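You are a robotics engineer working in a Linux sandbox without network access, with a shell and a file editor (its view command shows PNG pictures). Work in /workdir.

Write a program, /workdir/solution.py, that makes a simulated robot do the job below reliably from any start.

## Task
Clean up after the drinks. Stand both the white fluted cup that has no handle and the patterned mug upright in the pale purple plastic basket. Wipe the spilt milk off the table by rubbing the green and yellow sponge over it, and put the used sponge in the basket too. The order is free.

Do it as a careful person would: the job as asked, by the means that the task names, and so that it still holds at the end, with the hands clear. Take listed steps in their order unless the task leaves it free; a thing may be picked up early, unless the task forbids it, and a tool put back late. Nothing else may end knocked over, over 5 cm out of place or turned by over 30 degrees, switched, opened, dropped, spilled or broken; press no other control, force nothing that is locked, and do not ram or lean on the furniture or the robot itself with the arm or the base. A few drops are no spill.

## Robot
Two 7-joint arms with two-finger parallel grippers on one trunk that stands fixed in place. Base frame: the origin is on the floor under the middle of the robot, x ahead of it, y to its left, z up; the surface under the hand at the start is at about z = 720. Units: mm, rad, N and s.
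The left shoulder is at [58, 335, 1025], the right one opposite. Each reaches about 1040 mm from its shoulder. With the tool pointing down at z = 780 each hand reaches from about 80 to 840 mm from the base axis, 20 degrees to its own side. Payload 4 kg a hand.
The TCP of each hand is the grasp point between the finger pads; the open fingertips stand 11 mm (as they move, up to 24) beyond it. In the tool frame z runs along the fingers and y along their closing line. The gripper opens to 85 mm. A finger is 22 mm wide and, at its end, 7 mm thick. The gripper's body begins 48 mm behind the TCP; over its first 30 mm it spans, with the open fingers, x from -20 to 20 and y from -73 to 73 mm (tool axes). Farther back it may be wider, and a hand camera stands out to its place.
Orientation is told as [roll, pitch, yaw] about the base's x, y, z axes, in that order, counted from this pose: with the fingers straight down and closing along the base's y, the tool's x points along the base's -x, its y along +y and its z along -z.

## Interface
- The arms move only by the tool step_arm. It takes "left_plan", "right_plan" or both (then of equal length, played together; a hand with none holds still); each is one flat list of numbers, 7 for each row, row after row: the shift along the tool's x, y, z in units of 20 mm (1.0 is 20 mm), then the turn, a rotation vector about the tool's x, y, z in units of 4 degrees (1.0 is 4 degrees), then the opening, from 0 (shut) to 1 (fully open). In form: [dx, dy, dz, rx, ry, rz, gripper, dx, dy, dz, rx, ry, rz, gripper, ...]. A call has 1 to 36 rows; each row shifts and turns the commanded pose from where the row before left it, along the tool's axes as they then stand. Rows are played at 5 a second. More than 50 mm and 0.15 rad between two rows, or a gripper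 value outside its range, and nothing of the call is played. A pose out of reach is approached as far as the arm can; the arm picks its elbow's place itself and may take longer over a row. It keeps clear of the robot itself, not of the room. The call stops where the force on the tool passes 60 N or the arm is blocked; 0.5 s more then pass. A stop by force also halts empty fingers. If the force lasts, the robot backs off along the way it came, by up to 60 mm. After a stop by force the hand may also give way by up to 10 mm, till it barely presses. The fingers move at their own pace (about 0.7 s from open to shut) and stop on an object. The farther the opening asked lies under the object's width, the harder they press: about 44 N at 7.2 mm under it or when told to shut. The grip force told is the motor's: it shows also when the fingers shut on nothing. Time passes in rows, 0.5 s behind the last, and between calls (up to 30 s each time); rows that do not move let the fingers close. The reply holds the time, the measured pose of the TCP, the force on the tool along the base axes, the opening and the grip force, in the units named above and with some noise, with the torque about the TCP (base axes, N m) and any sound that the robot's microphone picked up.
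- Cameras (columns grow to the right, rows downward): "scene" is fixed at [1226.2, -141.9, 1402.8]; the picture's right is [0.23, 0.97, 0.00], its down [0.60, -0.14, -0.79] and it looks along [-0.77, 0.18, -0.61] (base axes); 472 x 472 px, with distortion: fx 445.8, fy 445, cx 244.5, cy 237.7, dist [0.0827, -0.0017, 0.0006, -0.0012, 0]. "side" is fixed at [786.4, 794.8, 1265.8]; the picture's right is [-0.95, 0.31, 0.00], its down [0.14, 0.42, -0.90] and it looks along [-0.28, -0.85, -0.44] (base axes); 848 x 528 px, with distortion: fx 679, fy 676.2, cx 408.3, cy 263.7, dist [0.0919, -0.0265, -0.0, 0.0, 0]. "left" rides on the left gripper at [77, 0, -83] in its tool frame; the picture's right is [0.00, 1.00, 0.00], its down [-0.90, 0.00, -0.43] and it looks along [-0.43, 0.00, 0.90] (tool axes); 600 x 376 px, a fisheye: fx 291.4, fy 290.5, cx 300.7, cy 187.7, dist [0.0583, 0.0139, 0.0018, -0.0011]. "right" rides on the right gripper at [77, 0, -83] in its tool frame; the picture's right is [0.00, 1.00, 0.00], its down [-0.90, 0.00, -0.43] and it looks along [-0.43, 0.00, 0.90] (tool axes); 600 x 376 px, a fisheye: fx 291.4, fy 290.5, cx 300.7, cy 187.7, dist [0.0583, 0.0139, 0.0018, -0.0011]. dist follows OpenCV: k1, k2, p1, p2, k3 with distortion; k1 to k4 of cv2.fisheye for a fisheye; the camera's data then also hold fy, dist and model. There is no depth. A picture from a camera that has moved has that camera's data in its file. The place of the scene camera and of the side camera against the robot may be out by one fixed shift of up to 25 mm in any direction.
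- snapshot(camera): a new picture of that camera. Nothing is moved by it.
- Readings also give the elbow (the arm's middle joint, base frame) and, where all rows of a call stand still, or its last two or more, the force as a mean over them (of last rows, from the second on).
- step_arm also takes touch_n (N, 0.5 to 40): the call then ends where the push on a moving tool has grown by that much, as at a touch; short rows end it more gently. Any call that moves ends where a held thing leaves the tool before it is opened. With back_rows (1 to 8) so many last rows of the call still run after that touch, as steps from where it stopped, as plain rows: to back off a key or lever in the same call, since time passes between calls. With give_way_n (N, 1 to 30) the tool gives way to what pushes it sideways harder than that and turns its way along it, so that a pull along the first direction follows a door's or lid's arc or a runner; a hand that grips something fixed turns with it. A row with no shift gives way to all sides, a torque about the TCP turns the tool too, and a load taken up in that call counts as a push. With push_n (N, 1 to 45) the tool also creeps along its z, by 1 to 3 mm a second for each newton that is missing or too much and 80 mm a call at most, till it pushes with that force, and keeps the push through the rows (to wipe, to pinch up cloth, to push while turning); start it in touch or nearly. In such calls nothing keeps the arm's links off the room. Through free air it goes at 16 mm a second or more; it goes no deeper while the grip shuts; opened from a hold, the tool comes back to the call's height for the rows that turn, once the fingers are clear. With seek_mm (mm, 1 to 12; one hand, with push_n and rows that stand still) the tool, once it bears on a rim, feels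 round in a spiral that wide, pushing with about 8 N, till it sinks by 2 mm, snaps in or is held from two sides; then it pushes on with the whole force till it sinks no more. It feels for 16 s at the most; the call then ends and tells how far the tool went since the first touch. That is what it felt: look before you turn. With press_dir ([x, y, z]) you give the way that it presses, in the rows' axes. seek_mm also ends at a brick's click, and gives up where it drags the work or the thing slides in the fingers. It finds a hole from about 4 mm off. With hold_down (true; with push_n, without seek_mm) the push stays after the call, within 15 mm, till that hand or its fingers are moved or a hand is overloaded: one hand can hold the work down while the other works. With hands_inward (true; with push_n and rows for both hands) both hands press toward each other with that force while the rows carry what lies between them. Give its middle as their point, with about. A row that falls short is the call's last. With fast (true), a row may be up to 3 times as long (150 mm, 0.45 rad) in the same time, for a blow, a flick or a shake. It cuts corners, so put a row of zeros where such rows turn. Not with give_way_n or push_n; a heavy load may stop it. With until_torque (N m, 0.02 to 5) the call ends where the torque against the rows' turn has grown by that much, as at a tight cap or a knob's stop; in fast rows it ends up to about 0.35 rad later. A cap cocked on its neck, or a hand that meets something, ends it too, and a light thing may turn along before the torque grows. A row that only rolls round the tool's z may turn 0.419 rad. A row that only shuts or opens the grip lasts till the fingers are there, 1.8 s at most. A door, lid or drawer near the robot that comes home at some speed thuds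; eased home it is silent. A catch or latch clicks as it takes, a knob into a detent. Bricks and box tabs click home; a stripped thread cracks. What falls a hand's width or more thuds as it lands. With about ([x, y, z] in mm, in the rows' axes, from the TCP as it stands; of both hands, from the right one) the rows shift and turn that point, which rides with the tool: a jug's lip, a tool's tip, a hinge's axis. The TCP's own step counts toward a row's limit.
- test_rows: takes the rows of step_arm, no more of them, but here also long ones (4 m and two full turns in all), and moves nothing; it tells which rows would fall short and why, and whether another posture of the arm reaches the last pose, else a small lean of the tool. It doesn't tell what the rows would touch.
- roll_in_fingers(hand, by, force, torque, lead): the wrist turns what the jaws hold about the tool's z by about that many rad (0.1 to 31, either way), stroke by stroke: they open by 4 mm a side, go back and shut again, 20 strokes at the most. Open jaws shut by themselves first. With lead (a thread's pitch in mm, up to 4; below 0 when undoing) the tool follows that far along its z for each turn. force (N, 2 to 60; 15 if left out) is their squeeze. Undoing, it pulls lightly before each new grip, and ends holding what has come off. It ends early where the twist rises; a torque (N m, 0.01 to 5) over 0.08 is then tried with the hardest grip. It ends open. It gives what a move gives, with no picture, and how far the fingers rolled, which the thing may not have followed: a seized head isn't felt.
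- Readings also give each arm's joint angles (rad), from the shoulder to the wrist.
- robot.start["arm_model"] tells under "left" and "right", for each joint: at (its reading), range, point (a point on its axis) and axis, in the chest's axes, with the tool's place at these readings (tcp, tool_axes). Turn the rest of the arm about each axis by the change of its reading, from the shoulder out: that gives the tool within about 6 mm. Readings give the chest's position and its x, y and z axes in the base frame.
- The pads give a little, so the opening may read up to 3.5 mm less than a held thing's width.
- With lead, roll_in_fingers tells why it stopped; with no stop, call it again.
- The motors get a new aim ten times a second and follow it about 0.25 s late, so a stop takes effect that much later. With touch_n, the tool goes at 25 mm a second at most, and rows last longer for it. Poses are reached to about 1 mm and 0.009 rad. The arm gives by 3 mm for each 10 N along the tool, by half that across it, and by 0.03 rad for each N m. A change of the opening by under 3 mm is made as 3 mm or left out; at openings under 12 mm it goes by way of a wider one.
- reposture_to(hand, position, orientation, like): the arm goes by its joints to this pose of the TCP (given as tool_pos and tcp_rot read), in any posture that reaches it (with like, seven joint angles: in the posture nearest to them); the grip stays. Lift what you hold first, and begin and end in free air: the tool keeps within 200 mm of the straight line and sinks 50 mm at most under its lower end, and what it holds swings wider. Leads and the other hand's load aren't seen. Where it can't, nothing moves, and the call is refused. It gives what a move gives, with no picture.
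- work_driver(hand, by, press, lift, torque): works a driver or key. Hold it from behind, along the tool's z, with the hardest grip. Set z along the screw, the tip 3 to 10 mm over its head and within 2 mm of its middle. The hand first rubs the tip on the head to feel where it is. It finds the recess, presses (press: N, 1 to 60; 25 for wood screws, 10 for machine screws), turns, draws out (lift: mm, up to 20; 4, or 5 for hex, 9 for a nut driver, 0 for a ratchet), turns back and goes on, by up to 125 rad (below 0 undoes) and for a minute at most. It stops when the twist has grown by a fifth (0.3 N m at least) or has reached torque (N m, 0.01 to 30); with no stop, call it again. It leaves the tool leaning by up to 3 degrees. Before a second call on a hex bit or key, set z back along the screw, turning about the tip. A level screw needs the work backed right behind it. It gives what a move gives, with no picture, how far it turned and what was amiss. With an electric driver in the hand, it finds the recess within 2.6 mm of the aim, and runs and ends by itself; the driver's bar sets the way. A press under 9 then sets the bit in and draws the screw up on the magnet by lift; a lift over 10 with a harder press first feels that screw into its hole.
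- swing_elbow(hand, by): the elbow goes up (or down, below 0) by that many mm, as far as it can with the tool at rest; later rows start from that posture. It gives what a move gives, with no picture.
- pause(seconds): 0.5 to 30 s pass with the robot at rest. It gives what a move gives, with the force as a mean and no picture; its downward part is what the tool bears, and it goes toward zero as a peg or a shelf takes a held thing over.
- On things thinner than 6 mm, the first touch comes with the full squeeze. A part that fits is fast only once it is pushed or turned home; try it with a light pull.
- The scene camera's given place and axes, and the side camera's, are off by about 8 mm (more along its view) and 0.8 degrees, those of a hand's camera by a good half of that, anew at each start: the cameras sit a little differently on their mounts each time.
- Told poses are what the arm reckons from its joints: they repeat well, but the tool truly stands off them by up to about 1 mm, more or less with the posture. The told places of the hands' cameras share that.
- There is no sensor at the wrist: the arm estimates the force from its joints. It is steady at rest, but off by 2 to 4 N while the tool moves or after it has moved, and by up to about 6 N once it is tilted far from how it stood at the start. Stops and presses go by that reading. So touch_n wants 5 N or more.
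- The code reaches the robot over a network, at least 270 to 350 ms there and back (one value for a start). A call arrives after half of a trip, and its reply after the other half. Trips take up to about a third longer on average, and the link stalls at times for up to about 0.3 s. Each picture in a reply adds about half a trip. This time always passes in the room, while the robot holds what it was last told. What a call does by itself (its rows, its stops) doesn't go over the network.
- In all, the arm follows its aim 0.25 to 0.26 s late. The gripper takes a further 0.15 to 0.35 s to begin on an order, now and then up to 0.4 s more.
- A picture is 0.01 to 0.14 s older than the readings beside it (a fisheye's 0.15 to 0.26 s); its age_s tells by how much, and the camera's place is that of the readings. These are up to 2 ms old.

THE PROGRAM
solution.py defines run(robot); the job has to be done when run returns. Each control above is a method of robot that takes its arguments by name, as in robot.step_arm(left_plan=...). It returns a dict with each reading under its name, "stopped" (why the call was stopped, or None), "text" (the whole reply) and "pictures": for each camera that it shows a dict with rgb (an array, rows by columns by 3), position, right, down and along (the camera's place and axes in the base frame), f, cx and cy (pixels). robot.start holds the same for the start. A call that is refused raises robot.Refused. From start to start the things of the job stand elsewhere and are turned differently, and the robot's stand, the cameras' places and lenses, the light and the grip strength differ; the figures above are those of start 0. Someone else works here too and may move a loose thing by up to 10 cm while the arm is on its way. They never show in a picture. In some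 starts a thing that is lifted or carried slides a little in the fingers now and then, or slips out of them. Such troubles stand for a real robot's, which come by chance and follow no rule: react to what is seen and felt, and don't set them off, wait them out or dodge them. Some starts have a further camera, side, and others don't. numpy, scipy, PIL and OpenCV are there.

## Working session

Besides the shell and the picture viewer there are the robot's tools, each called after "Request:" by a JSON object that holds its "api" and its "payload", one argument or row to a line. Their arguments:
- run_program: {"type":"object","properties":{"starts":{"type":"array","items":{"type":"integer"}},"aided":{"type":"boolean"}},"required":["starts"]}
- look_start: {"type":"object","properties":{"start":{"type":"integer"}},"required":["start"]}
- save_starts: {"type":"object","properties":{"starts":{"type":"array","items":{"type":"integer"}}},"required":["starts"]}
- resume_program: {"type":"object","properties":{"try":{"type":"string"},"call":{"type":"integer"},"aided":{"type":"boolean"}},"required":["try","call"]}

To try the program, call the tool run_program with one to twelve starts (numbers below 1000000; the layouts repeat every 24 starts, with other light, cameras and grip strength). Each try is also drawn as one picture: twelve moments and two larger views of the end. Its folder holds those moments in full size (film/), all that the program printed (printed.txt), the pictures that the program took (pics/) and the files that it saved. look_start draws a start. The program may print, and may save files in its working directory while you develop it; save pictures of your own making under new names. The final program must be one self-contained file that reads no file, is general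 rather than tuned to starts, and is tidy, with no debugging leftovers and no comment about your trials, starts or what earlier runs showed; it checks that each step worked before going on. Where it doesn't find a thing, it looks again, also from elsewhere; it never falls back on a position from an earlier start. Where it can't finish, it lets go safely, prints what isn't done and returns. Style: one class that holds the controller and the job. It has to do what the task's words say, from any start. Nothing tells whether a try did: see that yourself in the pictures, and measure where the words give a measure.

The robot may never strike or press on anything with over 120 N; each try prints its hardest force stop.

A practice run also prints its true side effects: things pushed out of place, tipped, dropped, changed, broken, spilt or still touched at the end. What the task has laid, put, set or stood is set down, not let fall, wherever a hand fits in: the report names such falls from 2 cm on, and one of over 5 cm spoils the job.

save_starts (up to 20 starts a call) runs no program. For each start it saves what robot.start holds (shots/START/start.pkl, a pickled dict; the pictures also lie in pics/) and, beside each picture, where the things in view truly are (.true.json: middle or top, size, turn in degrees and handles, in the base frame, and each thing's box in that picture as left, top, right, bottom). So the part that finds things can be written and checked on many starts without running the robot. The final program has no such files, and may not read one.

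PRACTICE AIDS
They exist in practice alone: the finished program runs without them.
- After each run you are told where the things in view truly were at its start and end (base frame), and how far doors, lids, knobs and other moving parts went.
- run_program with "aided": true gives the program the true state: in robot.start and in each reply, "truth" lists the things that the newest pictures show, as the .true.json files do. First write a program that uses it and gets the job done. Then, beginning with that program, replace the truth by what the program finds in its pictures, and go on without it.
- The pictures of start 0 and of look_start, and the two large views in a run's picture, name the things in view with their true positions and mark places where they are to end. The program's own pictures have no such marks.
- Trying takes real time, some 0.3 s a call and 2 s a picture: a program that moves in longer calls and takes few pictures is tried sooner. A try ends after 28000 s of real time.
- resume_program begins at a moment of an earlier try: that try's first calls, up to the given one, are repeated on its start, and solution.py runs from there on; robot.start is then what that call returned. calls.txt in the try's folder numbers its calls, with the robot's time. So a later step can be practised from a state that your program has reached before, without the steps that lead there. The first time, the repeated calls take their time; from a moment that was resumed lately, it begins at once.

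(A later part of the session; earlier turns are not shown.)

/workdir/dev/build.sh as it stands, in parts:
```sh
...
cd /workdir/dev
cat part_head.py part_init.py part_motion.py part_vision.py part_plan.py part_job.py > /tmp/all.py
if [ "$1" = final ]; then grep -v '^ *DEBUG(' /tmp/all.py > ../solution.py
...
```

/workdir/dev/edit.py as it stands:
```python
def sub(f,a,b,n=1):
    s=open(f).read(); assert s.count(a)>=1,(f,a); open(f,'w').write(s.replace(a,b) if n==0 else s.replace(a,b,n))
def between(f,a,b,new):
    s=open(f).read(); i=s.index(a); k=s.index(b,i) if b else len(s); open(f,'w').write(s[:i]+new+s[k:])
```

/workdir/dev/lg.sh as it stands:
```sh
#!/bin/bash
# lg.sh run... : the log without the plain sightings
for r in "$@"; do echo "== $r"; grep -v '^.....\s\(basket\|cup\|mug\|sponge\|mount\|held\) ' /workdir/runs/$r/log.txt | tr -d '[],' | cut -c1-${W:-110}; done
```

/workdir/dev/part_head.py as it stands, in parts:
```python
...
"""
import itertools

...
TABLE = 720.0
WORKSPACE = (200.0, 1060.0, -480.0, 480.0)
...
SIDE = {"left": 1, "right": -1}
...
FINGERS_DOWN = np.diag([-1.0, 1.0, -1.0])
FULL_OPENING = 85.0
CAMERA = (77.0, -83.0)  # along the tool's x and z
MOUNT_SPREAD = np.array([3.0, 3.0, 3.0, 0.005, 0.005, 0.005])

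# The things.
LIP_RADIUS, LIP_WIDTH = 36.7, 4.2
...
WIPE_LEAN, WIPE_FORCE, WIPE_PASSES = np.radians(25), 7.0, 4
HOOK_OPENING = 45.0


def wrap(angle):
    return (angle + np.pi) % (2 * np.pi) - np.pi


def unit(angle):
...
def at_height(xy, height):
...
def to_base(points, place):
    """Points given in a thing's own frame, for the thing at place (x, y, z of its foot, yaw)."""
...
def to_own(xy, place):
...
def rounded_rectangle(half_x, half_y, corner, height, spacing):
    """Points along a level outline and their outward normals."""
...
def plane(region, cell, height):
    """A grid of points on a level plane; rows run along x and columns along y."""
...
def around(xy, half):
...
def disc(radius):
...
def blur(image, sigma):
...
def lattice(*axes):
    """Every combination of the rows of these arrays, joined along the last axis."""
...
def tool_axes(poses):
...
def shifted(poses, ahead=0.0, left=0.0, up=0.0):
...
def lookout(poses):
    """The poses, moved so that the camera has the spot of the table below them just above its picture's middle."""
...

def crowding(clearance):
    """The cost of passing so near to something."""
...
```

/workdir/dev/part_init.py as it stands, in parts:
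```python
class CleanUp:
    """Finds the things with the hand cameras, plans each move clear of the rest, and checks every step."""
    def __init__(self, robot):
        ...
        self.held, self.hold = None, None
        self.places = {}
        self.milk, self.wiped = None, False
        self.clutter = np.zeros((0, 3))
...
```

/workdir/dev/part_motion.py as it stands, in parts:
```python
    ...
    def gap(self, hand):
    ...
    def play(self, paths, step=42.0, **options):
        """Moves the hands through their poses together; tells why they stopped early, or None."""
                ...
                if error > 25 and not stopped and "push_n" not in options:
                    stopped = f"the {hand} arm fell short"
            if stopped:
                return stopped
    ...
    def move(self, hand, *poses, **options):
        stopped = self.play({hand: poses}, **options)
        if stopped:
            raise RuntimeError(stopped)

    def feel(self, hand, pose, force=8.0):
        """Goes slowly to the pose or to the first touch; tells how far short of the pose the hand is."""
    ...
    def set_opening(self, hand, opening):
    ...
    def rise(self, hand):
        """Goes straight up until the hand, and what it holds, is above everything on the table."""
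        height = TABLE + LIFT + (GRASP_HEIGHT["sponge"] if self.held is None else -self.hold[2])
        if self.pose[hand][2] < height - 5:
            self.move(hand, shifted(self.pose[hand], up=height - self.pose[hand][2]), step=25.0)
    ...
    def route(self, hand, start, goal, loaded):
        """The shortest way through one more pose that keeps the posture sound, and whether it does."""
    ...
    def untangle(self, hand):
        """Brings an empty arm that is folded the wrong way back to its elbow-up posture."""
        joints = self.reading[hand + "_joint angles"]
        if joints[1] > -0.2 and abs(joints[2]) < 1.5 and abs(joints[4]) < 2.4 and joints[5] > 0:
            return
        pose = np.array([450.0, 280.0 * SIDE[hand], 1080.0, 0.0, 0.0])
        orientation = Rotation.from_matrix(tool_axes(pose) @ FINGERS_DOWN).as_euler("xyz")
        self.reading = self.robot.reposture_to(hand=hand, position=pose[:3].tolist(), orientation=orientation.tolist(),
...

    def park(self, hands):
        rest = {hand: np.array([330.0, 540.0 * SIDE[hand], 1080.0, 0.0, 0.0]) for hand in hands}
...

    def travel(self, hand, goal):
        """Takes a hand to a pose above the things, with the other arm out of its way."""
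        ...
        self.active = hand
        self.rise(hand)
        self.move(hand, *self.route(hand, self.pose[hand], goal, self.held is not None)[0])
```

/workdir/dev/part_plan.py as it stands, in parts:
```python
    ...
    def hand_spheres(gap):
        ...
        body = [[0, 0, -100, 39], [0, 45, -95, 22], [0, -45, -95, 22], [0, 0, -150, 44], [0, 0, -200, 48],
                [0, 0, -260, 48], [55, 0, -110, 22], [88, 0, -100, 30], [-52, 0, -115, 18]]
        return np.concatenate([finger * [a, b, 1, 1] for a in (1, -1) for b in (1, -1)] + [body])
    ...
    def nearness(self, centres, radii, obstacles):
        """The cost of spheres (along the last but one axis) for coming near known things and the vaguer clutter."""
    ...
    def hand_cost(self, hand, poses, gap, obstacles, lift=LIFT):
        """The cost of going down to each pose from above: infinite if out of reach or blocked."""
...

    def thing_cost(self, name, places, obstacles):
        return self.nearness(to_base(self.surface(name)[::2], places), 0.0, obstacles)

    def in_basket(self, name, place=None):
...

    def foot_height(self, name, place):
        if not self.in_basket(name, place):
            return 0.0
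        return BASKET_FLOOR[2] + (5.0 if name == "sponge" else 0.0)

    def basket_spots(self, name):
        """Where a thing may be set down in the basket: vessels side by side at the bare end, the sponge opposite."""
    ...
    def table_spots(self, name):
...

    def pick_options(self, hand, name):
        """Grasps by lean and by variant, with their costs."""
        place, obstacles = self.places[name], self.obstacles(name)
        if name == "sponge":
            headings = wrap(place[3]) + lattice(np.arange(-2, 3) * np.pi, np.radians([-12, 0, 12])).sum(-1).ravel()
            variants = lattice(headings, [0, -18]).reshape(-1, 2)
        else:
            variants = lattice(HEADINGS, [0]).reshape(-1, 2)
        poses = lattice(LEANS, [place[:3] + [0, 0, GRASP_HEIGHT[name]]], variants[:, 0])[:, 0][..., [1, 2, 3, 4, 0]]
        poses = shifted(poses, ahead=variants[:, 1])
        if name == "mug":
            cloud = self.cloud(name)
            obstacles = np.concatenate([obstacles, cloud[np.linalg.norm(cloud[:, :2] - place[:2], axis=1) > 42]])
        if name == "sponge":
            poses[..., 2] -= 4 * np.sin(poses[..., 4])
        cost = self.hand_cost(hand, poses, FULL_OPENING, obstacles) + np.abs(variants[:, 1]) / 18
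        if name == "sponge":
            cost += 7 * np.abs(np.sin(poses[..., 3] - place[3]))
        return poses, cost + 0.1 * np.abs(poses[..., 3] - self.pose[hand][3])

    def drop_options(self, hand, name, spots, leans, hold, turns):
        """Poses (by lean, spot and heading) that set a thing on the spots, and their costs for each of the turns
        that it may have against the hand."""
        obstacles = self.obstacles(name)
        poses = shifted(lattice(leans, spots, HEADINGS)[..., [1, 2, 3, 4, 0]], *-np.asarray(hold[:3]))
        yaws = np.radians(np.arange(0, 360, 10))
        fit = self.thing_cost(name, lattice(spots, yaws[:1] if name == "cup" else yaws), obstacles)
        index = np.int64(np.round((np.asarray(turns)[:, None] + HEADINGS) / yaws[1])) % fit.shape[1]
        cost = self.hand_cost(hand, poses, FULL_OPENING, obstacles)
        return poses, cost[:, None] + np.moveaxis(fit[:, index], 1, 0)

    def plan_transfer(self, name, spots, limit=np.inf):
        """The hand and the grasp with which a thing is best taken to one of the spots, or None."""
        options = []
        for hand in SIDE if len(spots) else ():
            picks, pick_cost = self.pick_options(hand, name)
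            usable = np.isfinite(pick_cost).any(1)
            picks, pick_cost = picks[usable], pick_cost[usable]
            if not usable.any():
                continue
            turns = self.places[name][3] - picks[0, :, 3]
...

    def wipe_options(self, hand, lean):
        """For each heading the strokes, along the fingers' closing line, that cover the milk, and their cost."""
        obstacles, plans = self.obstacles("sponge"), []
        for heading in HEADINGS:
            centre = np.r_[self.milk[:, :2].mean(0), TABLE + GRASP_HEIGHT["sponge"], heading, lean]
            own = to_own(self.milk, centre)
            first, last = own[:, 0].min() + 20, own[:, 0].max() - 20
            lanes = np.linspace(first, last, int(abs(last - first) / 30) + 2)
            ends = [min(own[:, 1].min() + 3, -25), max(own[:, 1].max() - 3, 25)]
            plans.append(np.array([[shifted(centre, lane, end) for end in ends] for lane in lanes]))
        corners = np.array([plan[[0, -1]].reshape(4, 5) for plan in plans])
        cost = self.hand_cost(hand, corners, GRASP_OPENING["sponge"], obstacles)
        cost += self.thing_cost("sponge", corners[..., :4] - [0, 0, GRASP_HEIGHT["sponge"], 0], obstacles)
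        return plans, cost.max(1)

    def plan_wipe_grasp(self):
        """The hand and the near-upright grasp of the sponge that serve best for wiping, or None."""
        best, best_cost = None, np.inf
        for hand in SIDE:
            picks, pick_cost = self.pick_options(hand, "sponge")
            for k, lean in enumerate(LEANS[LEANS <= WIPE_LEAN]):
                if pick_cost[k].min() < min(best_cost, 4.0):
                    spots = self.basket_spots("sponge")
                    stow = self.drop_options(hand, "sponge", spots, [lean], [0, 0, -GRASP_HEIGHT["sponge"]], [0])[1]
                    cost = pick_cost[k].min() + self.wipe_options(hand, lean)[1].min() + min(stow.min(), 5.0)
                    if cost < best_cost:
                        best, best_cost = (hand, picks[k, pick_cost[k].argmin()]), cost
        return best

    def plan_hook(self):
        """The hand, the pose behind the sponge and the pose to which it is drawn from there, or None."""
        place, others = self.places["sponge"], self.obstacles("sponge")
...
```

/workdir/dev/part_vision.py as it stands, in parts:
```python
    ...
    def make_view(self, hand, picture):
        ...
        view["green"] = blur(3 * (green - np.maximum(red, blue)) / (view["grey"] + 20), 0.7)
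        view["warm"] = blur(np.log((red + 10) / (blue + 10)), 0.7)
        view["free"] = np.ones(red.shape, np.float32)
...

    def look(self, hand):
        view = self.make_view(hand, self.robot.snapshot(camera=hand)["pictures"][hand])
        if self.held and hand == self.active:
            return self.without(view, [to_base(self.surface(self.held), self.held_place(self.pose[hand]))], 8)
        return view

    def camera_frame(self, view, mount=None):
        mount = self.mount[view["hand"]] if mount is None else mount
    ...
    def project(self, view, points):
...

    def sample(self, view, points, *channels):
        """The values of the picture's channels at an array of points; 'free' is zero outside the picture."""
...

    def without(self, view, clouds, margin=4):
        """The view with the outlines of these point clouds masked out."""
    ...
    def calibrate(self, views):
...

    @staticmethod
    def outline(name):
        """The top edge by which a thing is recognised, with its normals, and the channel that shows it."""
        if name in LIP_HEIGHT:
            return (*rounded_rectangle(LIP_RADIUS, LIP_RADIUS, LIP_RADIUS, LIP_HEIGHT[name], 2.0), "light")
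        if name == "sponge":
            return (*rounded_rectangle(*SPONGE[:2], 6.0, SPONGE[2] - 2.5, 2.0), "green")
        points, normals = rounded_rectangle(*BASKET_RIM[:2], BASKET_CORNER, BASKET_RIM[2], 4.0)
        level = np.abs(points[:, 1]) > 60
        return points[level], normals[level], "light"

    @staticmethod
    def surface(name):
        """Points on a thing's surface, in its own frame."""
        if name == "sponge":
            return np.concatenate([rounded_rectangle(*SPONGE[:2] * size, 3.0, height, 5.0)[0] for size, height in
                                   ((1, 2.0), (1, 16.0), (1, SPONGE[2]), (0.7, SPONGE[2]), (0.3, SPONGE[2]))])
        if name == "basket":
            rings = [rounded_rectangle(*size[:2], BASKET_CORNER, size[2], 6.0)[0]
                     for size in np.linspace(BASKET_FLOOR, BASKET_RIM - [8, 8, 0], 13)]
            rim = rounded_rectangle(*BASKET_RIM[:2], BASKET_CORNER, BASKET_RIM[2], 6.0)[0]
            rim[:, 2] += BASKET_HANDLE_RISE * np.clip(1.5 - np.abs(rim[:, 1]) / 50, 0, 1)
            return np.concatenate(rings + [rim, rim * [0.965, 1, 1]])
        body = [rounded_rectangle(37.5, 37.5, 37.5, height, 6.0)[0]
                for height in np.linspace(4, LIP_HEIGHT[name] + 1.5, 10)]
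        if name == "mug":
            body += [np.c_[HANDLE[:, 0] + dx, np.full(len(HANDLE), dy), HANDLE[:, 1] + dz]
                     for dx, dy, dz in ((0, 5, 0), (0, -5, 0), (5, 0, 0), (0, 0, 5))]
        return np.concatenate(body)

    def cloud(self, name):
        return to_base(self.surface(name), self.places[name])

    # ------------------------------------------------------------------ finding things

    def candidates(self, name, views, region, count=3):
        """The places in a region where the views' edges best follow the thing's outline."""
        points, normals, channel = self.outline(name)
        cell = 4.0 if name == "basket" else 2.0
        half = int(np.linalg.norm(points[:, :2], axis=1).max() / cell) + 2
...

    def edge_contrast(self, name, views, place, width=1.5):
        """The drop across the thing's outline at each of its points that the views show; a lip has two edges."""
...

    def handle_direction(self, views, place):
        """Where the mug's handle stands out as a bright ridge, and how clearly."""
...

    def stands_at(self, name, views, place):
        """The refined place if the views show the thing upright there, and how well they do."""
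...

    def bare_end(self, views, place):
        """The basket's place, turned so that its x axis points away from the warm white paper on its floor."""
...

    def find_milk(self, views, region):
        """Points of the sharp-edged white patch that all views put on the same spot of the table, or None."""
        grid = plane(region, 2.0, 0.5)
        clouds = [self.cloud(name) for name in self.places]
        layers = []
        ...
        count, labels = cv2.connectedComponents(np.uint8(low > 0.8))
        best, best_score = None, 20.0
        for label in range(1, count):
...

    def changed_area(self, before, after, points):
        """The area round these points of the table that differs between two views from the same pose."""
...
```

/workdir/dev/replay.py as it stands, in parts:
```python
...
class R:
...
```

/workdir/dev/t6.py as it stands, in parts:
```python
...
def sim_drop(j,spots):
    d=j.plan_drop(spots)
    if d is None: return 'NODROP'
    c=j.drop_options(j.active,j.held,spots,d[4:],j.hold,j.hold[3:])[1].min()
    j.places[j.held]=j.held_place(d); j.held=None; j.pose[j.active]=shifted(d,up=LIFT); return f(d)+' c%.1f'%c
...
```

View /workdir/dev/a.png

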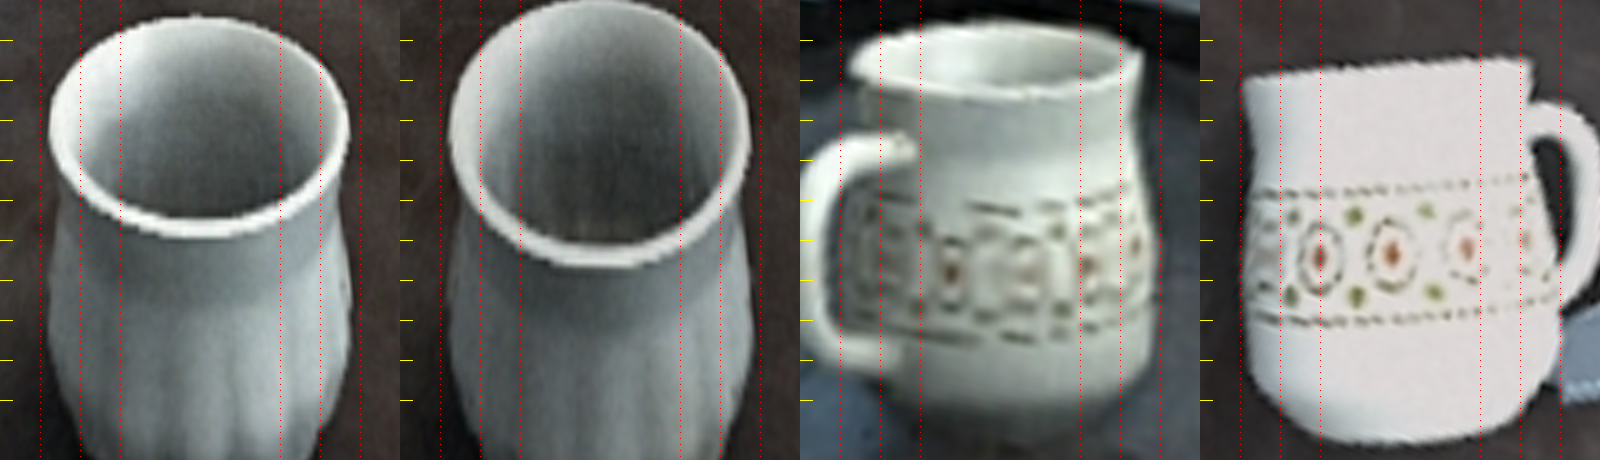

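```bash
cd /workdir/dev && python - <<'E'
from edit import *
between('part_head.py','# The things.','\n\ndef wrap','''# The things, and the kinds of shape that they take when they have fallen over.
FALLEN = {"basket": [], "cup": ["lying cup"], "mug": ["lying mug"],
          "sponge": ["upturned sponge", "sponge on edge", "sponge on end"]}
LIP_RADIUS, LIP_WIDTH = 36.7, 4.2
LIP_HEIGHT = {"cup": 74.5, "mug": 86.0}
PROFILE = {"cup": ([0, 6, 15, 28, 42, 52, 62, 75], [21, 26, 32, 36, 36, 34, 33.5, 36.7]),  # heights, radii
           "mug": ([0, 5, 12, 25, 40, 55, 70, 86], [24, 31, 36, 39, 38, 35.5, 33.5, 36.7])}
HANDLE = np.array([[46.0, 71.0], [54.0, 70.0], [62.0, 65.0], [67.0, 56.0], [68.0, 45.0], [63.0, 32.0]])
SPONGE = {"sponge": (48, 33, 32), "upturned sponge": (48, 33, 32),  # half length, half width, height
          "sponge on edge": (48, 16, 66), "sponge on end": (33, 16, 96)}
BASKET_RIM = np.array([165.0, 128.0, 88.0])
BASKET_FLOOR = np.array([146.0, 107.0, 3.0])
BASKET_CORNER, BASKET_HANDLE_RISE = 40.0, 15.0

# How they are handled.
GRASP_HEIGHT = {"cup": 49.0, "mug": 59.0, "lying cup": 39.0, "lying mug": 43.0,
                "sponge": 32.0, "upturned sponge": 32.0, "sponge on edge": 40.0, "sponge on end": 65.0}
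GRASP_OPENING = {kind: 0.82 * SPONGE[kind][1] if kind in SPONGE else 56.0 for kind in GRASP_HEIGHT}
LIFT = 130.0
HEADINGS = np.radians(np.arange(-210, 211, 10))
LEANS = np.radians([0, 8, 16, 24, 30, 36, 42, 48, 54])
STAND_UP_LEANS = np.radians([-45, -35, -25, -15, 35, 45])
WIPE_LEAN, WIPE_FORCE, WIPE_PASSES = np.radians(25), 7.0, 6
HOOK_OPENING = 45.0
''')
sub('part_init.py','        self.places = {}\n','        self.places, self.kind = {}, {name: name for name in FALLEN}\n')

# ---- vision
between('part_vision.py','    def look(','    def camera_frame','''    def look(self, hand):
        view = self.make_view(hand, self.robot.snapshot(camera=hand)["pictures"][hand])
        if self.held and hand == self.active:
            return self.without(view, [to_base(self.surface(self.kind[self.held]), self.held_place(self.pose[hand]))], 8)
        return view

''')
sub('part_vision.py','''        view["warm"] =''','''        view["vivid"] = blur(3 * (green - blue) / (view["grey"] + 20), 0.7)
        view["warm"] =''')
between('part_vision.py','    def sample(','    def without','''    @staticmethod
    def at_pixels(view, pixels, *channels):
        """The values of the picture's channels at an array of pixels; 'free' is zero outside the picture."""
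        table = pixels.reshape(-1, *pixels.shape[-2:]).astype(np.float32)
        return [cv2.remap(view[name], table, None, cv2.INTER_LINEAR,
                          borderMode=cv2.BORDER_CONSTANT if name == "free" else cv2.BORDER_REPLICATE
                          ).reshape(pixels.shape[:-1]) for name in channels]

    def sample(self, view, points, *channels):
        return self.at_pixels(view, self.project(view, points), *channels)

''')
between('part_vision.py','    @staticmethod\n    def outline','    # ------------------------------------------------------------------ finding things','''    @staticmethod
    @functools.cache
    def outline(name):
        """The top edge by which an upright thing is recognised, with its normals."""
        if name in LIP_HEIGHT:
            return rounded_rectangle(LIP_RADIUS, LIP_RADIUS, LIP_RADIUS, LIP_HEIGHT[name], 2.0)
        if name == "sponge":
            return rounded_rectangle(*SPONGE[name][:2], 6.0, SPONGE[name][2] - 2.5, 2.0)
        points, normals = rounded_rectangle(*BASKET_RIM[:2], BASKET_CORNER, BASKET_RIM[2], 4.0)
        level = np.abs(points[:, 1]) > 60
        return points[level], normals[level]

    @staticmethod
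    @functools.cache
    def surface(kind):
        """Points on a thing's surface, in its own frame; a lying vessel's lip points along x."""
        if kind in SPONGE:
            length, width, top = SPONGE[kind]
            rings = [(1, height) for height in np.linspace(2, top, top // 12 + 1)] + [(0.7, top), (0.3, top)]
            return np.concatenate([rounded_rectangle(size * length, size * width, 4.0, height, 5.0)[0] for size, height in rings])
        if kind == "basket":
            rings = [rounded_rectangle(*size[:2], BASKET_CORNER, size[2], 6.0)[0]
                     for size in np.linspace(BASKET_FLOOR, BASKET_RIM - [8, 8, 0], 13)]
            rim = rounded_rectangle(*BASKET_RIM[:2], BASKET_CORNER, BASKET_RIM[2], 6.0)[0]
            rim[:, 2] += BASKET_HANDLE_RISE * np.clip(1.5 - np.abs(rim[:, 1]) / 50, 0, 1)
            return np.concatenate(rings + [rim, rim * [0.965, 1, 1]])
        name = kind.split()[-1]
        body = np.concatenate([rounded_rectangle(r, r, r, height, 6.0)[0] for height, r in zip(*PROFILE[name])])
        if kind != name:
            return body[:, ::-1] + [-GRASP_HEIGHT[name], 0, max(PROFILE[name][1])]
        handle = [np.c_[HANDLE[:, 0] + dx, np.full(len(HANDLE), dy), HANDLE[:, 1] + dz]
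                  for dx, dy, dz in ((0, 5, 0), (0, -5, 0), (5, 0, 0), (0, 0, 5))]
        return np.concatenate([body, *handle]) if name == "mug" else body

    def cloud(self, name):
        return to_base(self.surface(self.kind[name]), self.places[name])

''')
sub('part_head.py','import itertools','import functools\nimport itertools')
sub('part_vision.py','''        points, normals, channel = self.outline(name)
        cell = 4.0''','''        (points, normals), channel = self.outline(name), "green" if name == "sponge" else "light"
        cell = 4.0''')
between('part_vision.py','    def edge_contrast','    def handle_direction','''    def fallen_candidates(self, kind, views, region):
        """The places in a region, among those that look the right colour, where a fallen thing's silhouette fits best."""
        grid = plane(region, 12.0, 28.0)
        total, seen = np.zeros((2, *grid.shape[:2]))
        for view in views:
            light, vivid, free = self.sample(view, grid, "light", "vivid", "free")
            total += free * (vivid > 0.6 if kind in SPONGE else light > np.percentile(view["light"], 20) + 0.6)
            seen += free
        spots = grid[total > 0.75 * np.maximum(seen, 1)] - [0, 0, 28.0]
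        others = [place[:2] for name, place in self.places.items() if name not in kind and name != "basket"]
        spots = [spot for spot in spots if all(np.hypot(*(spot[:2] - other)) > 45 for other in others)]

        def score(place):
            return self.agreement(self.edge_contrast(kind, views, place, 4.0))
        best = []
        for place in sorted((np.r_[spot, yaw] for spot in spots for yaw in (0, np.pi / 2)), key=score, reverse=True):
            if len(best) < 3 and all(np.hypot(*(place - other)[:2]) > 30 for other in best):
                best.append(place)
        turned = [np.array([[*place[:2] + shift * unit(yaw), place[2], yaw] for yaw in half for shift in (0, 12)])
                  for place in best for half in np.radians(np.arange(0, 360, 15)).reshape(4, -1)]
        return sorted((max(places, key=score) for places in turned), key=score, reverse=True)[:5]

    def edge_pixels(self, kind, view, place, width):
        """Pixels just inside and just outside a thing's top edge (a lip has two) or, if it has fallen, its silhouette."""
        if kind in FALLEN:
            points, normals = self.outline(kind)
            points, normals = to_base(points, place), to_base(normals, [0, 0, 0, place[3]])
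            pixel = np.linalg.norm(points.mean(0) - view["position"]) / view["f"]
            step = width * max(pixel, 1.5 if kind == "basket" else 0.8)
            offsets = [-step, step] + ([step - LIP_WIDTH, -step - LIP_WIDTH] if kind in LIP_HEIGHT else [])
            return self.project(view, points + np.multiply.outer(offsets, normals))
        hull = cv2.convexHull(np.float32(self.project(view, to_base(self.surface(kind), place))))[:, 0]
        along = np.cumsum(np.linalg.norm(hull - np.roll(hull, 1, 0), axis=1))
        marks = np.linspace(0, along[-1], 60, endpoint=False)
        pixels = np.stack([np.interp(marks, along, axis, period=along[-1] + 1e-6) for axis in hull.T], -1)
        normals = (np.roll(pixels, -1, 0) - np.roll(pixels, 1, 0))[:, ::-1] * [1, -1]
        step = width * max(along[-1] / 200, 1)
        return pixels + np.multiply.outer([-step, step], normals / (np.linalg.norm(normals, axis=1, keepdims=True) + 1e-6))

    def edge_contrast(self, kind, views, place, width=1.5):
        """The drop across the thing's edge at each of its points in each view; NaN where a view doesn't show it."""
        channel, scale = ("grey", 150) if kind not in SPONGE else ("green" if kind == "sponge" else "vivid", 1.5)
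        drops = []
        for view in views:
            image, free = self.at_pixels(view, self.edge_pixels(kind, view, place, width), channel, "free")
            drops.append(np.where(free.min(0) > 0.99, (image[::2] - image[1::2]).max(0) / scale, np.nan))
        return np.array(drops)

    @staticmethod
    def agreement(drops):
        """About the share of the edge in view that is there."""
        return np.nansum(np.clip(drops / 0.15, -1, 1)) / (np.isfinite(drops).sum() + 2)

    def refine(self, kind, views, place, free_height=False):
        """Moves the thing's edge onto the pictures'; gives the place, the share of the edge found and the share seen."""
        scale = np.diag([2.0, 2.0, 3.0, 0.015 if kind == "basket" else 0.04 if kind in FALLEN else 0.12])
        scale = scale[[True, True, free_height, kind not in LIP_HEIGHT]]
        simplex = np.r_[np.zeros((1, len(scale))), np.eye(len(scale))]
        for width in (2.5, 1.2):
            def loss(x):
                drops = self.edge_contrast(kind, views, place + x @ scale, width)
                return -np.nansum(drops) / (np.isfinite(drops).sum() + 10)
            options = {"initial_simplex": simplex, "xatol": 0.05, "fatol": 1.0, "maxfev": 120}
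            place = place + minimize(loss, simplex[0], method="Nelder-Mead", options=options).x @ scale
        drops = self.edge_contrast(kind, views, place)
        return place, self.agreement(drops), np.isfinite(drops).mean(1).sum()

''')
between('part_vision.py','    def stands_at','    def bare_end','''    def fit(self, kind, views, place):
        """How well the views show a thing of this kind near the place (0 if they don't), and its refined place."""
        place, found, seen = self.refine(kind, views, place, free_height=kind in FALLEN)
        foot = TABLE + (0.0 if kind == "basket" else self.foot_height(kind, place))
        if found < (0.72 if kind in FALLEN else 0.6) or seen < 0.4 or abs(place[2] - foot) > (5.5 if kind in LIP_HEIGHT else 18):
            return 0.0, None
        return found, self.refine(kind, views, np.r_[place[:2], foot, place[3]])[0]

    def detect(self, kinds, views, region):
        """The kind and the place of the thing that fits best in the region, or None."""
        fits = [(*self.fit(kind, views, place), kind) for kind in kinds
                for place in (self.candidates if kind in FALLEN else self.fallen_candidates)(kind, views, region)]
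        found, place, kind = max(fits, key=lambda fit: fit[0], default=(0, None, None))
        DEBUG("detect", kind, found, [fit[0] for fit in fits] + [0])
        return (kind, place) if found else None

''')
sub('part_vision.py','''    def find_milk(self, views, region):
        """Points of the sharp-edged white patch that all views put on the same spot of the table, or None."""
        grid = plane(region, 2.0, 0.5)
''','''    def white_patches(self, views, region):
        """The sharp-edged white patches that all views put on the same spot of the table, the clearest first;
        each with the width of its broadest part."""
        grid = plane(region, 2.0, 0.5)
''')
between('part_vision.py','        best, best_score = None, 20.0','    def changed_area','''        patches = []
        for label in range(1, count):
            patch = np.uint8(labels == label)
            inside = patch - cv2.erode(patch, disc(2)) > 0
            outside = (cv2.dilate(patch, disc(3)) - cv2.dilate(patch, disc(1)) > 0) & (seen > 0)
            if 8 < patch.sum() < 8000 and outside.any():
                edge = np.median(low[inside]) - np.median(high[outside])
                width = 4 * cv2.distanceTransform(patch, cv2.DIST_L2, 3).max()
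                DEBUG("patch", grid[patch > 0].mean(0), patch.sum(), edge, width)
                if edge > 0.4:
                    patches.append((edge * width, grid[patch > 0], width))
        return [patch[1:] for patch in sorted(patches, key=lambda patch: -patch[0])]

    def find_milk(self, views):
        """Notes the spill, or what is still white of it; tells whether any white is seen."""
        if self.milk is None:
            self.milk = next((points for points, width in self.white_patches(views, WORKSPACE) if width > 45), None)
            return self.milk is not None
        known = cKDTree(self.milk)
        white = [points for points, _ in self.white_patches(views, around(self.milk.mean(0), 130.0))
                 if known.query(points)[0].min() < 6]
        self.milk = np.concatenate([self.milk] + [points[known.query(points)[0] > 3] for points in white])
        return bool(white)

''')

# ---- motion
sub('part_motion.py','''        stopped = self.play({hand: poses}, **options)
        if stopped:''','''        stopped = self.play({hand: poses}, **options)
        if stopped == FELL_SHORT:
            stopped = self.play({hand: poses[-1:]}, step=15.0)
        if stopped:''')
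sub('part_motion.py','''                    stopped = f"the {hand} arm fell short"
''','''                    stopped = FELL_SHORT
                if error > 8 and "push_n" not in options and "touch_n" not in options:
                    DEBUG("off", hand, error, position - pose[:3], self.reading[hand + "_joint angles"], self.slack(hand, pose), stopped)
''')
sub('part_head.py','FULL_OPENING = 85.0\n','FULL_OPENING = 85.0\nFELL_SHORT = "the arm fell short of its aim"\n')
between('part_motion.py','        joints = self.reading[hand + "_joint angles"]','        pose = np.array([450.0','''        joints = self.reading[hand + "_joint angles"]
        DEBUG("joints", hand, joints)
        if max(abs(joints[0]), abs(joints[2]), abs(joints[4])) < 2.0 and joints[1] > -0.35 and joints[5] > 0:
            return
''')
sub('part_motion.py','self.route(hand, self.pose[hand], goal, self.held is not None)[0]','self.route(hand, self.pose[hand], goal, bool(self.held))[0]')

# ---- planning
sub('part_plan.py','[0, 0, -260, 48], [55','[0, 0, -255, 48], [0, 0, -310, 55], [55')
sub('part_plan.py','''    def thing_cost(self, name, places, obstacles):
        return self.nearness(to_base(self.surface(name)[::2], places), 0.0, obstacles)''','''    def thing_cost(self, name, places, obstacles):
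        return self.nearness(to_base(self.surface(self.kind[name])[::2], places), 0.0, obstacles)''')
sub('part_plan.py','''    def foot_height(self, name, place):
        if not self.in_basket(name, place):
            return 0.0
        return BASKET_FLOOR[2] + (5.0 if name == "sponge" else 0.0)''','''    def foot_height(self, kind, place):
        if not self.in_basket(kind, place):
            return 0.0
        return BASKET_FLOOR[2] + (5.0 if kind in SPONGE else 0.0)''')
between('part_plan.py','    def pick_options','    def wipe_options','''    def pick_options(self, hand, name):
        """Grasps by lean and by variant, with their costs."""
        kind, place, obstacles = self.kind[name], self.places[name], self.obstacles(name)
        if kind in LIP_HEIGHT:
            headings, skews, setbacks = lattice(HEADINGS, [0], [0]).reshape(-1, 3).T
        else:
            soft = (np.radians([-12, 0, 12]), [0, 18]) if kind in SPONGE else ([0], [0])
            headings, skews, setbacks = lattice(wrap(place[3]) + np.arange(-2, 3) * np.pi, *soft).reshape(-1, 3).T
        poses = lattice(LEANS, [place[:3] + [0, 0, GRASP_HEIGHT[kind]]], headings + skews)[:, 0][..., [1, 2, 3, 4, 0]]
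        poses = shifted(poses, ahead=-setbacks, up=-4 * np.sin(poses[..., 4]) * (kind in SPONGE))
        if kind == "mug":
            cloud = self.cloud(name)
            obstacles = np.concatenate([obstacles, cloud[np.linalg.norm(cloud[:, :2] - place[:2], axis=1) > 42]])
        cost = self.hand_cost(hand, poses, FULL_OPENING, obstacles) + setbacks / 18 + 7 * np.abs(skews)
        return poses, cost + 0.1 * np.abs(poses[..., 3] - self.pose[hand][3])

    def drop_options(self, hand, name, spots, leans, offset, turns):
        """Poses (by lean, spot and heading) that set a thing, whose foot is offset from the hand, on the spots;
        and their costs (by lean, turn, spot and heading) for the turns that it may have against the hand."""
        obstacles = self.obstacles(name)
        poses = shifted(lattice(leans, spots, HEADINGS)[..., [1, 2, 3, 4, 0]], *-np.asarray(offset))
        yaws = np.radians(np.arange(0, 360, 10))
        fit = self.thing_cost(name, lattice(spots, yaws), obstacles)
        if self.kind[name].startswith("lying"):
            fit += 2 + 2 * np.cos(yaws)
        index = np.int64(np.round((np.asarray(turns)[:, None] + HEADINGS) / yaws[1])) % len(yaws)
        return poses, self.hand_cost(hand, poses, FULL_OPENING, obstacles)[:, None] + np.moveaxis(fit[:, index], 1, 0)

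    def best_carry(self, options, limit=np.inf):
        """The hand and the grasp of the cheapest (cost, hand, grasp, release) with a way between the two, or None."""
        for cost, hand, pick, drop in sorted(options, key=lambda option: option[0]):
            if cost < limit and self.route(hand, shifted(pick, up=LIFT), shifted(drop, up=LIFT), True)[1]:
                return hand, pick
        return None

    def plan_transfer(self, name, spots, limit=np.inf):
        """The hand and the grasp with which a thing is best taken to one of the spots, or None."""
        options, offset = [], [0, 0, -GRASP_HEIGHT[self.kind[name]]]
        for hand in SIDE if len(spots) else ():
            picks, pick_cost = self.pick_options(hand, name)
            usable = np.isfinite(pick_cost).any(1)
            if not usable.any():
                continue
            picks, pick_cost, headings = picks[usable], pick_cost[usable], picks[0, :, 3]
            drops, cost = self.drop_options(hand, name, spots, LEANS[usable], offset, self.places[name][3] - headings)
            cost += pick_cost[..., None, None] + 0.2 * np.abs(headings[:, None, None] - HEADINGS) + 0.5 * (hand != self.active)
            for lean, pick, spot, drop in zip(*np.unravel_index(np.argsort(cost, None)[:60], cost.shape)):
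                options.append((cost[lean, pick, spot, drop], hand, picks[lean, pick], drops[lean, spot, drop]))
        return self.best_carry(options, limit)

    def plan_stand_up(self, name):
        """The hand and the grasp, leaning from the lip to the foot, with which a lying vessel is best stood up."""
        place, obstacles, spots, options = self.places[name], self.obstacles(name), self.table_spots(name), []
        for hand, lean in itertools.product(SIDE, STAND_UP_LEANS if len(spots) else ()):
            headings = wrap(place[3] + np.pi * (lean > 0)) + 2 * np.pi * np.arange(-1, 2)
            picks = lattice([place[:3] + [0, 0, GRASP_HEIGHT[self.kind[name]]]], headings, [lean]).reshape(-1, 5)
            drops = lattice(spots + [0, 0, GRASP_HEIGHT[name]], HEADINGS, [righted(lean)]).reshape(-1, 5)
            cost = np.add.outer(*(self.hand_cost(hand, poses, FULL_OPENING, obstacles) for poses in (picks, drops)))
            cost += 0.2 * np.abs(picks[:, 3:4] - drops[:, 3])
            for pick, drop in zip(*np.unravel_index(np.argsort(cost, None)[:20], cost.shape)):
                options.append((cost[pick, drop], hand, picks[pick], drops[drop]))
        return self.best_carry(options)

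    def plan_drop(self, spots, lean):
        """The pose in which the held thing is best set on one of the spots, or None."""
        if not len(spots):
            return None
        hand, start = self.active, self.pose[self.active]
        drops, cost = self.drop_options(hand, self.held, spots, [lean], self.hold[:3], self.hold[3:])
        drops, cost = drops.reshape(-1, 5), (cost[0, 0] + 0.2 * np.abs(HEADINGS - start[3])).ravel()
        for index in np.argsort(cost)[:60]:
            if np.isfinite(cost[index]) and self.route(hand, start, shifted(drops[index], up=LIFT), True)[1]:
                return drops[index]
        return None

''')
sub('part_head.py','def crowding(','''def righted(lean):
    """The lean at which a vessel that was taken lying at this lean is upright."""
    return lean - np.copysign(np.pi / 2, lean)


def crowding(''')
between('part_plan.py','    def wipe_options','    def plan_hook','''    def wipe_options(self, hand, lean):
        """For each heading the strokes, along the fingers' closing line, that cover the milk, and their cost."""
        kind, obstacles, plans = self.kind["sponge"], self.obstacles("sponge"), []
        overhang = SPONGE[kind][0] - 28
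        for heading in HEADINGS:
            centre = np.r_[at_height(self.milk[:, :2].mean(0), GRASP_HEIGHT[kind]), heading, lean]
            own = to_own(self.milk, centre)
            first, last = own[:, 0].min() + overhang, own[:, 0].max() - overhang
            lanes = np.linspace(first, last, int(abs(last - first) / 35) + 2)
            ends = own[:, 1].min() + SPONGE[kind][1] - 30, own[:, 1].max() - SPONGE[kind][1] + 30
            plans.append(np.array([[shifted(centre, lane, end) for end in ends] for lane in lanes]))
        corners = np.array([plan[[0, -1]].reshape(4, 5) for plan in plans])
        cost = self.hand_cost(hand, corners, GRASP_OPENING[kind], obstacles)
        cost += self.thing_cost("sponge", corners[..., :4] - [0, 0, GRASP_HEIGHT[kind], 0], obstacles)
        return plans, cost.max(1)

    def plan_wipe_grasp(self):
        """The hand and the near-upright grasp of the sponge that serve best for wiping, or None."""
        best, best_cost = None, np.inf
        spots, offset = self.basket_spots("sponge"), [0, 0, -GRASP_HEIGHT[self.kind["sponge"]]]
        for hand in SIDE:
            picks, pick_cost = self.pick_options(hand, "sponge")
            for k, lean in enumerate(LEANS[LEANS <= WIPE_LEAN]):
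                if pick_cost[k].min() < best_cost:
                    stowing = self.drop_options(hand, "sponge", spots, [lean], offset, [0])[1].min()
                    cost = pick_cost[k].min() + self.wipe_options(hand, lean)[1].min() + min(stowing, 5.0)
                    if cost < best_cost:
                        best, best_cost = (hand, picks[k, pick_cost[k].argmin()]), cost
        return best

''')
E
cat > part_job.py <<'E'
    # ------------------------------------------------------------------ keeping track

    def locate(self, name, views, region, fallen=False):
        """Finds a thing anew in the views, if asked also fallen over, and notes its place; tells whether it is there."""
        kind, old = self.kind[name], self.places.get(name)
        place = None if old is None else self.fit(kind, views, old)[1]
        if place is None:
            detected = self.detect([name], views, region) or fallen and self.detect(FALLEN[name], views, region)
            if not detected:
                return False
            kind, place = detected
        if kind == "mug":
            yaw, clearness = self.handle_direction(views, place)
            place[3] = yaw if clearness > 0.2 or old is None else old[3]
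        if kind == "basket" and old is None:
            place = self.bare_end(views, place)
        elif kind == "basket" and abs(wrap(place[3] - old[3])) > np.pi / 2:
            place[3] = wrap(place[3] + np.pi)
        if place is None:
            return False
        DEBUG(kind, place, None if old is None else place - old)
        self.kind[name], self.places[name] = kind, place
        return True

    def look_over(self, spot):
        """A view of a spot from above, with the hand that gets there most easily."""
        poses = lookout(lattice([at_height(spot[:2], 220.0)], HEADINGS, LEANS).reshape(-1, 5))
        cost = {hand: np.maximum(0.3 - self.slack(hand, poses), 0) * 5 + np.abs(poses[:, 4] - 0.25)
                + 0.1 * np.abs(poses[:, 3] - self.pose[hand][3]) for hand in SIDE}
        hand = min(cost, key=lambda hand: cost[hand].min())
        self.travel(hand, poses[cost[hand].argmin()])
        return self.look(hand)

    def find_from_near(self, name):
        place = self.places.get(name)
        return place is not None and self.locate(name, [self.look_over(place)], around(place, 130.0))

    def survey(self, shift):
        """Looks over the whole table with both hands and finds everything."""
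        first = not self.places
        views = [self.make_view(hand, self.robot.start["pictures"][hand]) for hand in SIDE] if first else []
        for hand in SIDE:
            self.rise(hand)
            self.attempt(self.untangle, hand)
        for x, y, z, heading, lean in ((600, 200, 1100, -90, 12), (690, 200, 1080, 0, 25), (430, 200, 1110, 0, 0)):
            self.go({hand: np.array([x, side * (y + shift), z - shift, *np.radians([side * heading, lean])])
                     for hand, side in SIDE.items()})
            views += [self.look(hand) for hand in SIDE]
        if first:
            self.calibrate(views)
            DEBUG("mount", *self.mount.values(), SAVE(self.mount))
        for name in FALLEN:
            if not self.locate(name, views, WORKSPACE, fallen=True) and not self.find_from_near(name):
                self.places.pop(name, None)
            elif name != "basket" and not self.in_basket(name):
                self.on_table.append(self.places[name][:2])
        if self.find_milk(views):
            self.wiped = False
            self.on_table += list(self.milk[::20, :2])
        self.clutter = self.find_clutter(views)
        DEBUG("survey", self.milk is not None and self.milk.mean(0), len(self.clutter))

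    def still_there(self, name, tolerance):
        """Looks at a thing from where the hand is, or else from above; tells whether the hand saw it in its place."""
        old = self.places[name]
        if not self.locate(name, [self.look(self.active)], around(old, 130.0)):
            if not self.find_from_near(name):
                raise RuntimeError(f"the {name} is not where it was")
            return False
        change = self.places[name] - old
        turn = 0.0 if self.kind[name] == "cup" else abs(np.sin(change[3]) if name == "sponge" else wrap(change[3]))
        return np.hypot(*change[:2]) < tolerance and turn < 0.25

    def check_basket(self):
        """Makes sure that the basket's rim is where it was, stepping aside if the held thing hides most of it."""
        hand, views = self.active, []
        for pose in shifted([self.pose[self.active]] * 4, ahead=[0, -130, 0, 0], left=[0, 0, 130, -130]):
            if not views or self.slack(hand, pose) > 0:
                self.travel(hand, pose)
                views.append(self.look(hand))
                drops = self.edge_contrast("basket", views, self.places["basket"], 2.5)
                if np.isfinite(drops).any(0).mean() > 0.35:
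                    break
        DEBUG("rim", len(views), np.isfinite(drops).any(0).mean(), self.agreement(drops))
        if np.isfinite(drops).sum() > 20 and self.agreement(drops) < 0.65:
            raise RuntimeError("the basket has been moved")

    def held_place(self, pose):
        return np.r_[shifted(pose, *self.hold[:3])[:3], pose[3] + self.hold[3]]

    def grips(self):
        if self.held == "sponge":
            return self.reading[self.active + "_gripper_force"] > 2.5
        return self.gap(self.active) > GRASP_OPENING[self.held] + 4

    # ------------------------------------------------------------------ handling

    def pick(self, name, plan):
        """Takes a thing with the grasp that plan() gives, planning anew whenever it turns out to have moved;
        tells whether there was a grasp."""
        for _ in range(5):
            choice = plan()
            if choice is None:
                return False
            (hand, grasp), kind, planned = choice, self.kind[name], self.places[name]
            DEBUG("pick", kind, hand, grasp[:3], np.degrees(grasp[3:]))
            self.travel(hand, shifted(grasp, ahead=-70 * np.sin(grasp[4]), up=LIFT))
            if not self.still_there(name, 8.0) or self.kind[name] != kind:
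                continue
            seen = grasp + np.r_[self.places[name][:2] - planned[:2], 0, 0, 0]
            self.move(hand, shifted(seen, up=100), shifted(seen, up=52), step=20.0)
            if not self.still_there(name, 6.0):
                continue
            grasp[:2] += self.places[name][:2] - planned[:2]
            self.move(hand, shifted(grasp, up=50))
            if self.feel(hand, grasp) > 5:
                raise RuntimeError(f"the fingers met something on their way to the {name}")
            self.set_opening(hand, GRASP_OPENING[kind])
            place = self.places.pop(name)
            turn = 0.0 if kind in SPONGE else place[3] - grasp[3]
            self.held, self.hold = name, np.r_[to_own(place, grasp)[0], 0, place[2] - self.pose[hand][2], turn]
            DEBUG("gripped", self.gap(hand), self.reading[hand + "_gripper_force"])
            if not self.grips():
                raise RuntimeError(f"the fingers missed the {name}")
            self.rise(hand)
            return True
        raise RuntimeError(f"the {name} keeps moving")

    def release(self):
        hand, place = self.active, self.held_place(self.pose[self.active])
        self.places[self.held] = np.r_[place[:2], TABLE + self.foot_height(self.held, place), place[3]]
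        self.held = None
        self.set_opening(hand, FULL_OPENING)
        self.rise(hand)

    def set_down(self, spots, lean=None):
        """Sets the held thing down on the best of the spots; tells whether one of them could be reached."""
        hand, name = self.active, self.held
        drop = self.plan_drop(spots, self.pose[hand][4] if lean is None else lean)
        if drop is None:
            return False
        DEBUG("drop", name, hand, drop[:3], np.degrees(drop[3:]))
        self.travel(hand, shifted(drop, up=LIFT))
        if self.in_basket(name, self.held_place(drop)):
            self.check_basket()
            self.travel(hand, shifted(drop, up=LIFT))
        short = self.feel(hand, shifted(drop, up=-10), 6.0) - 10
        DEBUG("touch", short, self.gap(hand), self.reading[hand + "_contact_force"])
        if short > 32:
            raise RuntimeError(f"the {name} met something on its way down")
        self.release()
        kind, self.kind[name] = self.kind[name], self.kind[name]
        self.still_there(name, 10.0)
        return True

    def bring_nearer(self, name):
        """Moves a thing on the table to where the hands can work with it."""
        limit = 7.0 if name == "sponge" and self.plan_hook() else np.inf
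        if self.pick(name, lambda: self.plan_transfer(name, self.table_spots(name), limit)):
            if not self.set_down(self.table_spots(name)):
                raise RuntimeError(f"there is no room to set the {name} down")
        elif name != "sponge" or not self.hook_sponge():
            raise RuntimeError(f"the {name} is out of reach")

    def hook_sponge(self):
        """Draws the sponge nearer with the fingertips behind its far side; tells whether they can get there."""
        for _ in range(4):
            choice = self.plan_hook()
            if choice is None:
                return False
            hand, start, end = choice
            DEBUG("hook", hand, start[:3], np.degrees(start[3:]), end[:3], np.degrees(end[3:]))
            self.travel(hand, shifted(start, ahead=-100, up=LIFT))
            if not self.still_there("sponge", 5.0):
                continue
            self.opening[hand] = HOOK_OPENING
            self.move(hand, shifted(start, up=50), step=25.0)
            if self.feel(hand, start) > 6:
                raise RuntimeError("the fingers met something behind the sponge")
            self.move(hand, end, step=12.0)
            self.move(hand, shifted(end, ahead=8, up=40), step=15.0)
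            self.opening[hand] = FULL_OPENING
            self.move(hand, shifted(end, ahead=-60, up=LIFT))
            self.places["sponge"][:2] += (end - start)[:2]
            self.still_there("sponge", 5.0)
            return True
        raise RuntimeError("the sponge keeps moving")

    def stand_up(self, name):
        """Turns a lying vessel upright in the air and sets it on the table."""
        if not self.pick(name, lambda: None if self.kind[name] == name else self.plan_stand_up(name)):
            if self.kind[name] != name:
                self.bring_nearer(name)
            return
        lying = self.kind[name], self.hold
        self.kind[name], self.hold = name, np.array([0, 0, -GRASP_HEIGHT[name], 0])
        if not self.set_down(self.table_spots(name), righted(self.pose[self.active][4])):
            self.kind[name], self.hold = lying
            raise RuntimeError(f"there is no room to stand the {name} up")

    def stow(self, name):
        """Puts a thing in the basket, by way of the table if no single grasp will do."""
        for relays in range(5):
            limit = 9.0 if relays == 0 else np.inf
            if self.kind[name].startswith("lying"):
                self.stand_up(name)
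            elif not self.held and not self.pick(name, lambda: self.plan_transfer(name, self.basket_spots(name), limit)):
                self.bring_nearer(name)
            elif self.set_down(self.basket_spots(name)):
                return
            elif not self.set_down(self.table_spots(name)):
                break
        raise RuntimeError(f"found no way to take the {name} to the basket")

    def rub(self):
        """Presses the held sponge on the table and rubs it to and fro, lane by lane, over the whole spill."""
        hand = self.active
        plans, cost = self.wipe_options(hand, self.pose[hand][4])
        cost += 0.2 * np.abs(HEADINGS - self.pose[hand][3])
        if not np.isfinite(cost.min()):
            raise RuntimeError("the milk can't be reached with the sponge")
        lanes = shifted(plans[cost.argmin()], ahead=-self.hold[0])
        DEBUG("wipe", lanes[0, 0, :3], lanes[-1, -1, :3], np.degrees(lanes[0, 0, 3:]), len(lanes), cost.min())
        self.travel(hand, shifted(lanes[0, 0], up=LIFT))
        if self.feel(hand, shifted(lanes[0, 0], up=3)) > 25:
            raise RuntimeError("the sponge met something above the milk")
        for near, far in lanes:
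            strokes = np.array([near] * 2 + [far, far, near, near] * (WIPE_PASSES // 2))
            strokes[:, 2] = self.pose[hand][2]
            self.move(hand, *strokes, step=34.0, push_n=WIPE_FORCE, press_dir=(-tool_axes(near)[2]).tolist())
            DEBUG("stroke", self.pose[hand][:3], self.gap(hand), self.reading[hand + "_gripper_force"], self.reading[hand + "_contact_force"])
            if not self.grips():
                raise RuntimeError("the sponge left the fingers")
        return lanes.mean((0, 1))

    def wipe(self):
        """Rubs over the milk until none is seen and another round no longer changes how the table looks."""
        for _ in range(4):
            if self.pick("sponge", self.plan_wipe_grasp):
                break
            self.bring_nearer("sponge")
        else:
            raise RuntimeError("the sponge can't be held for wiping")
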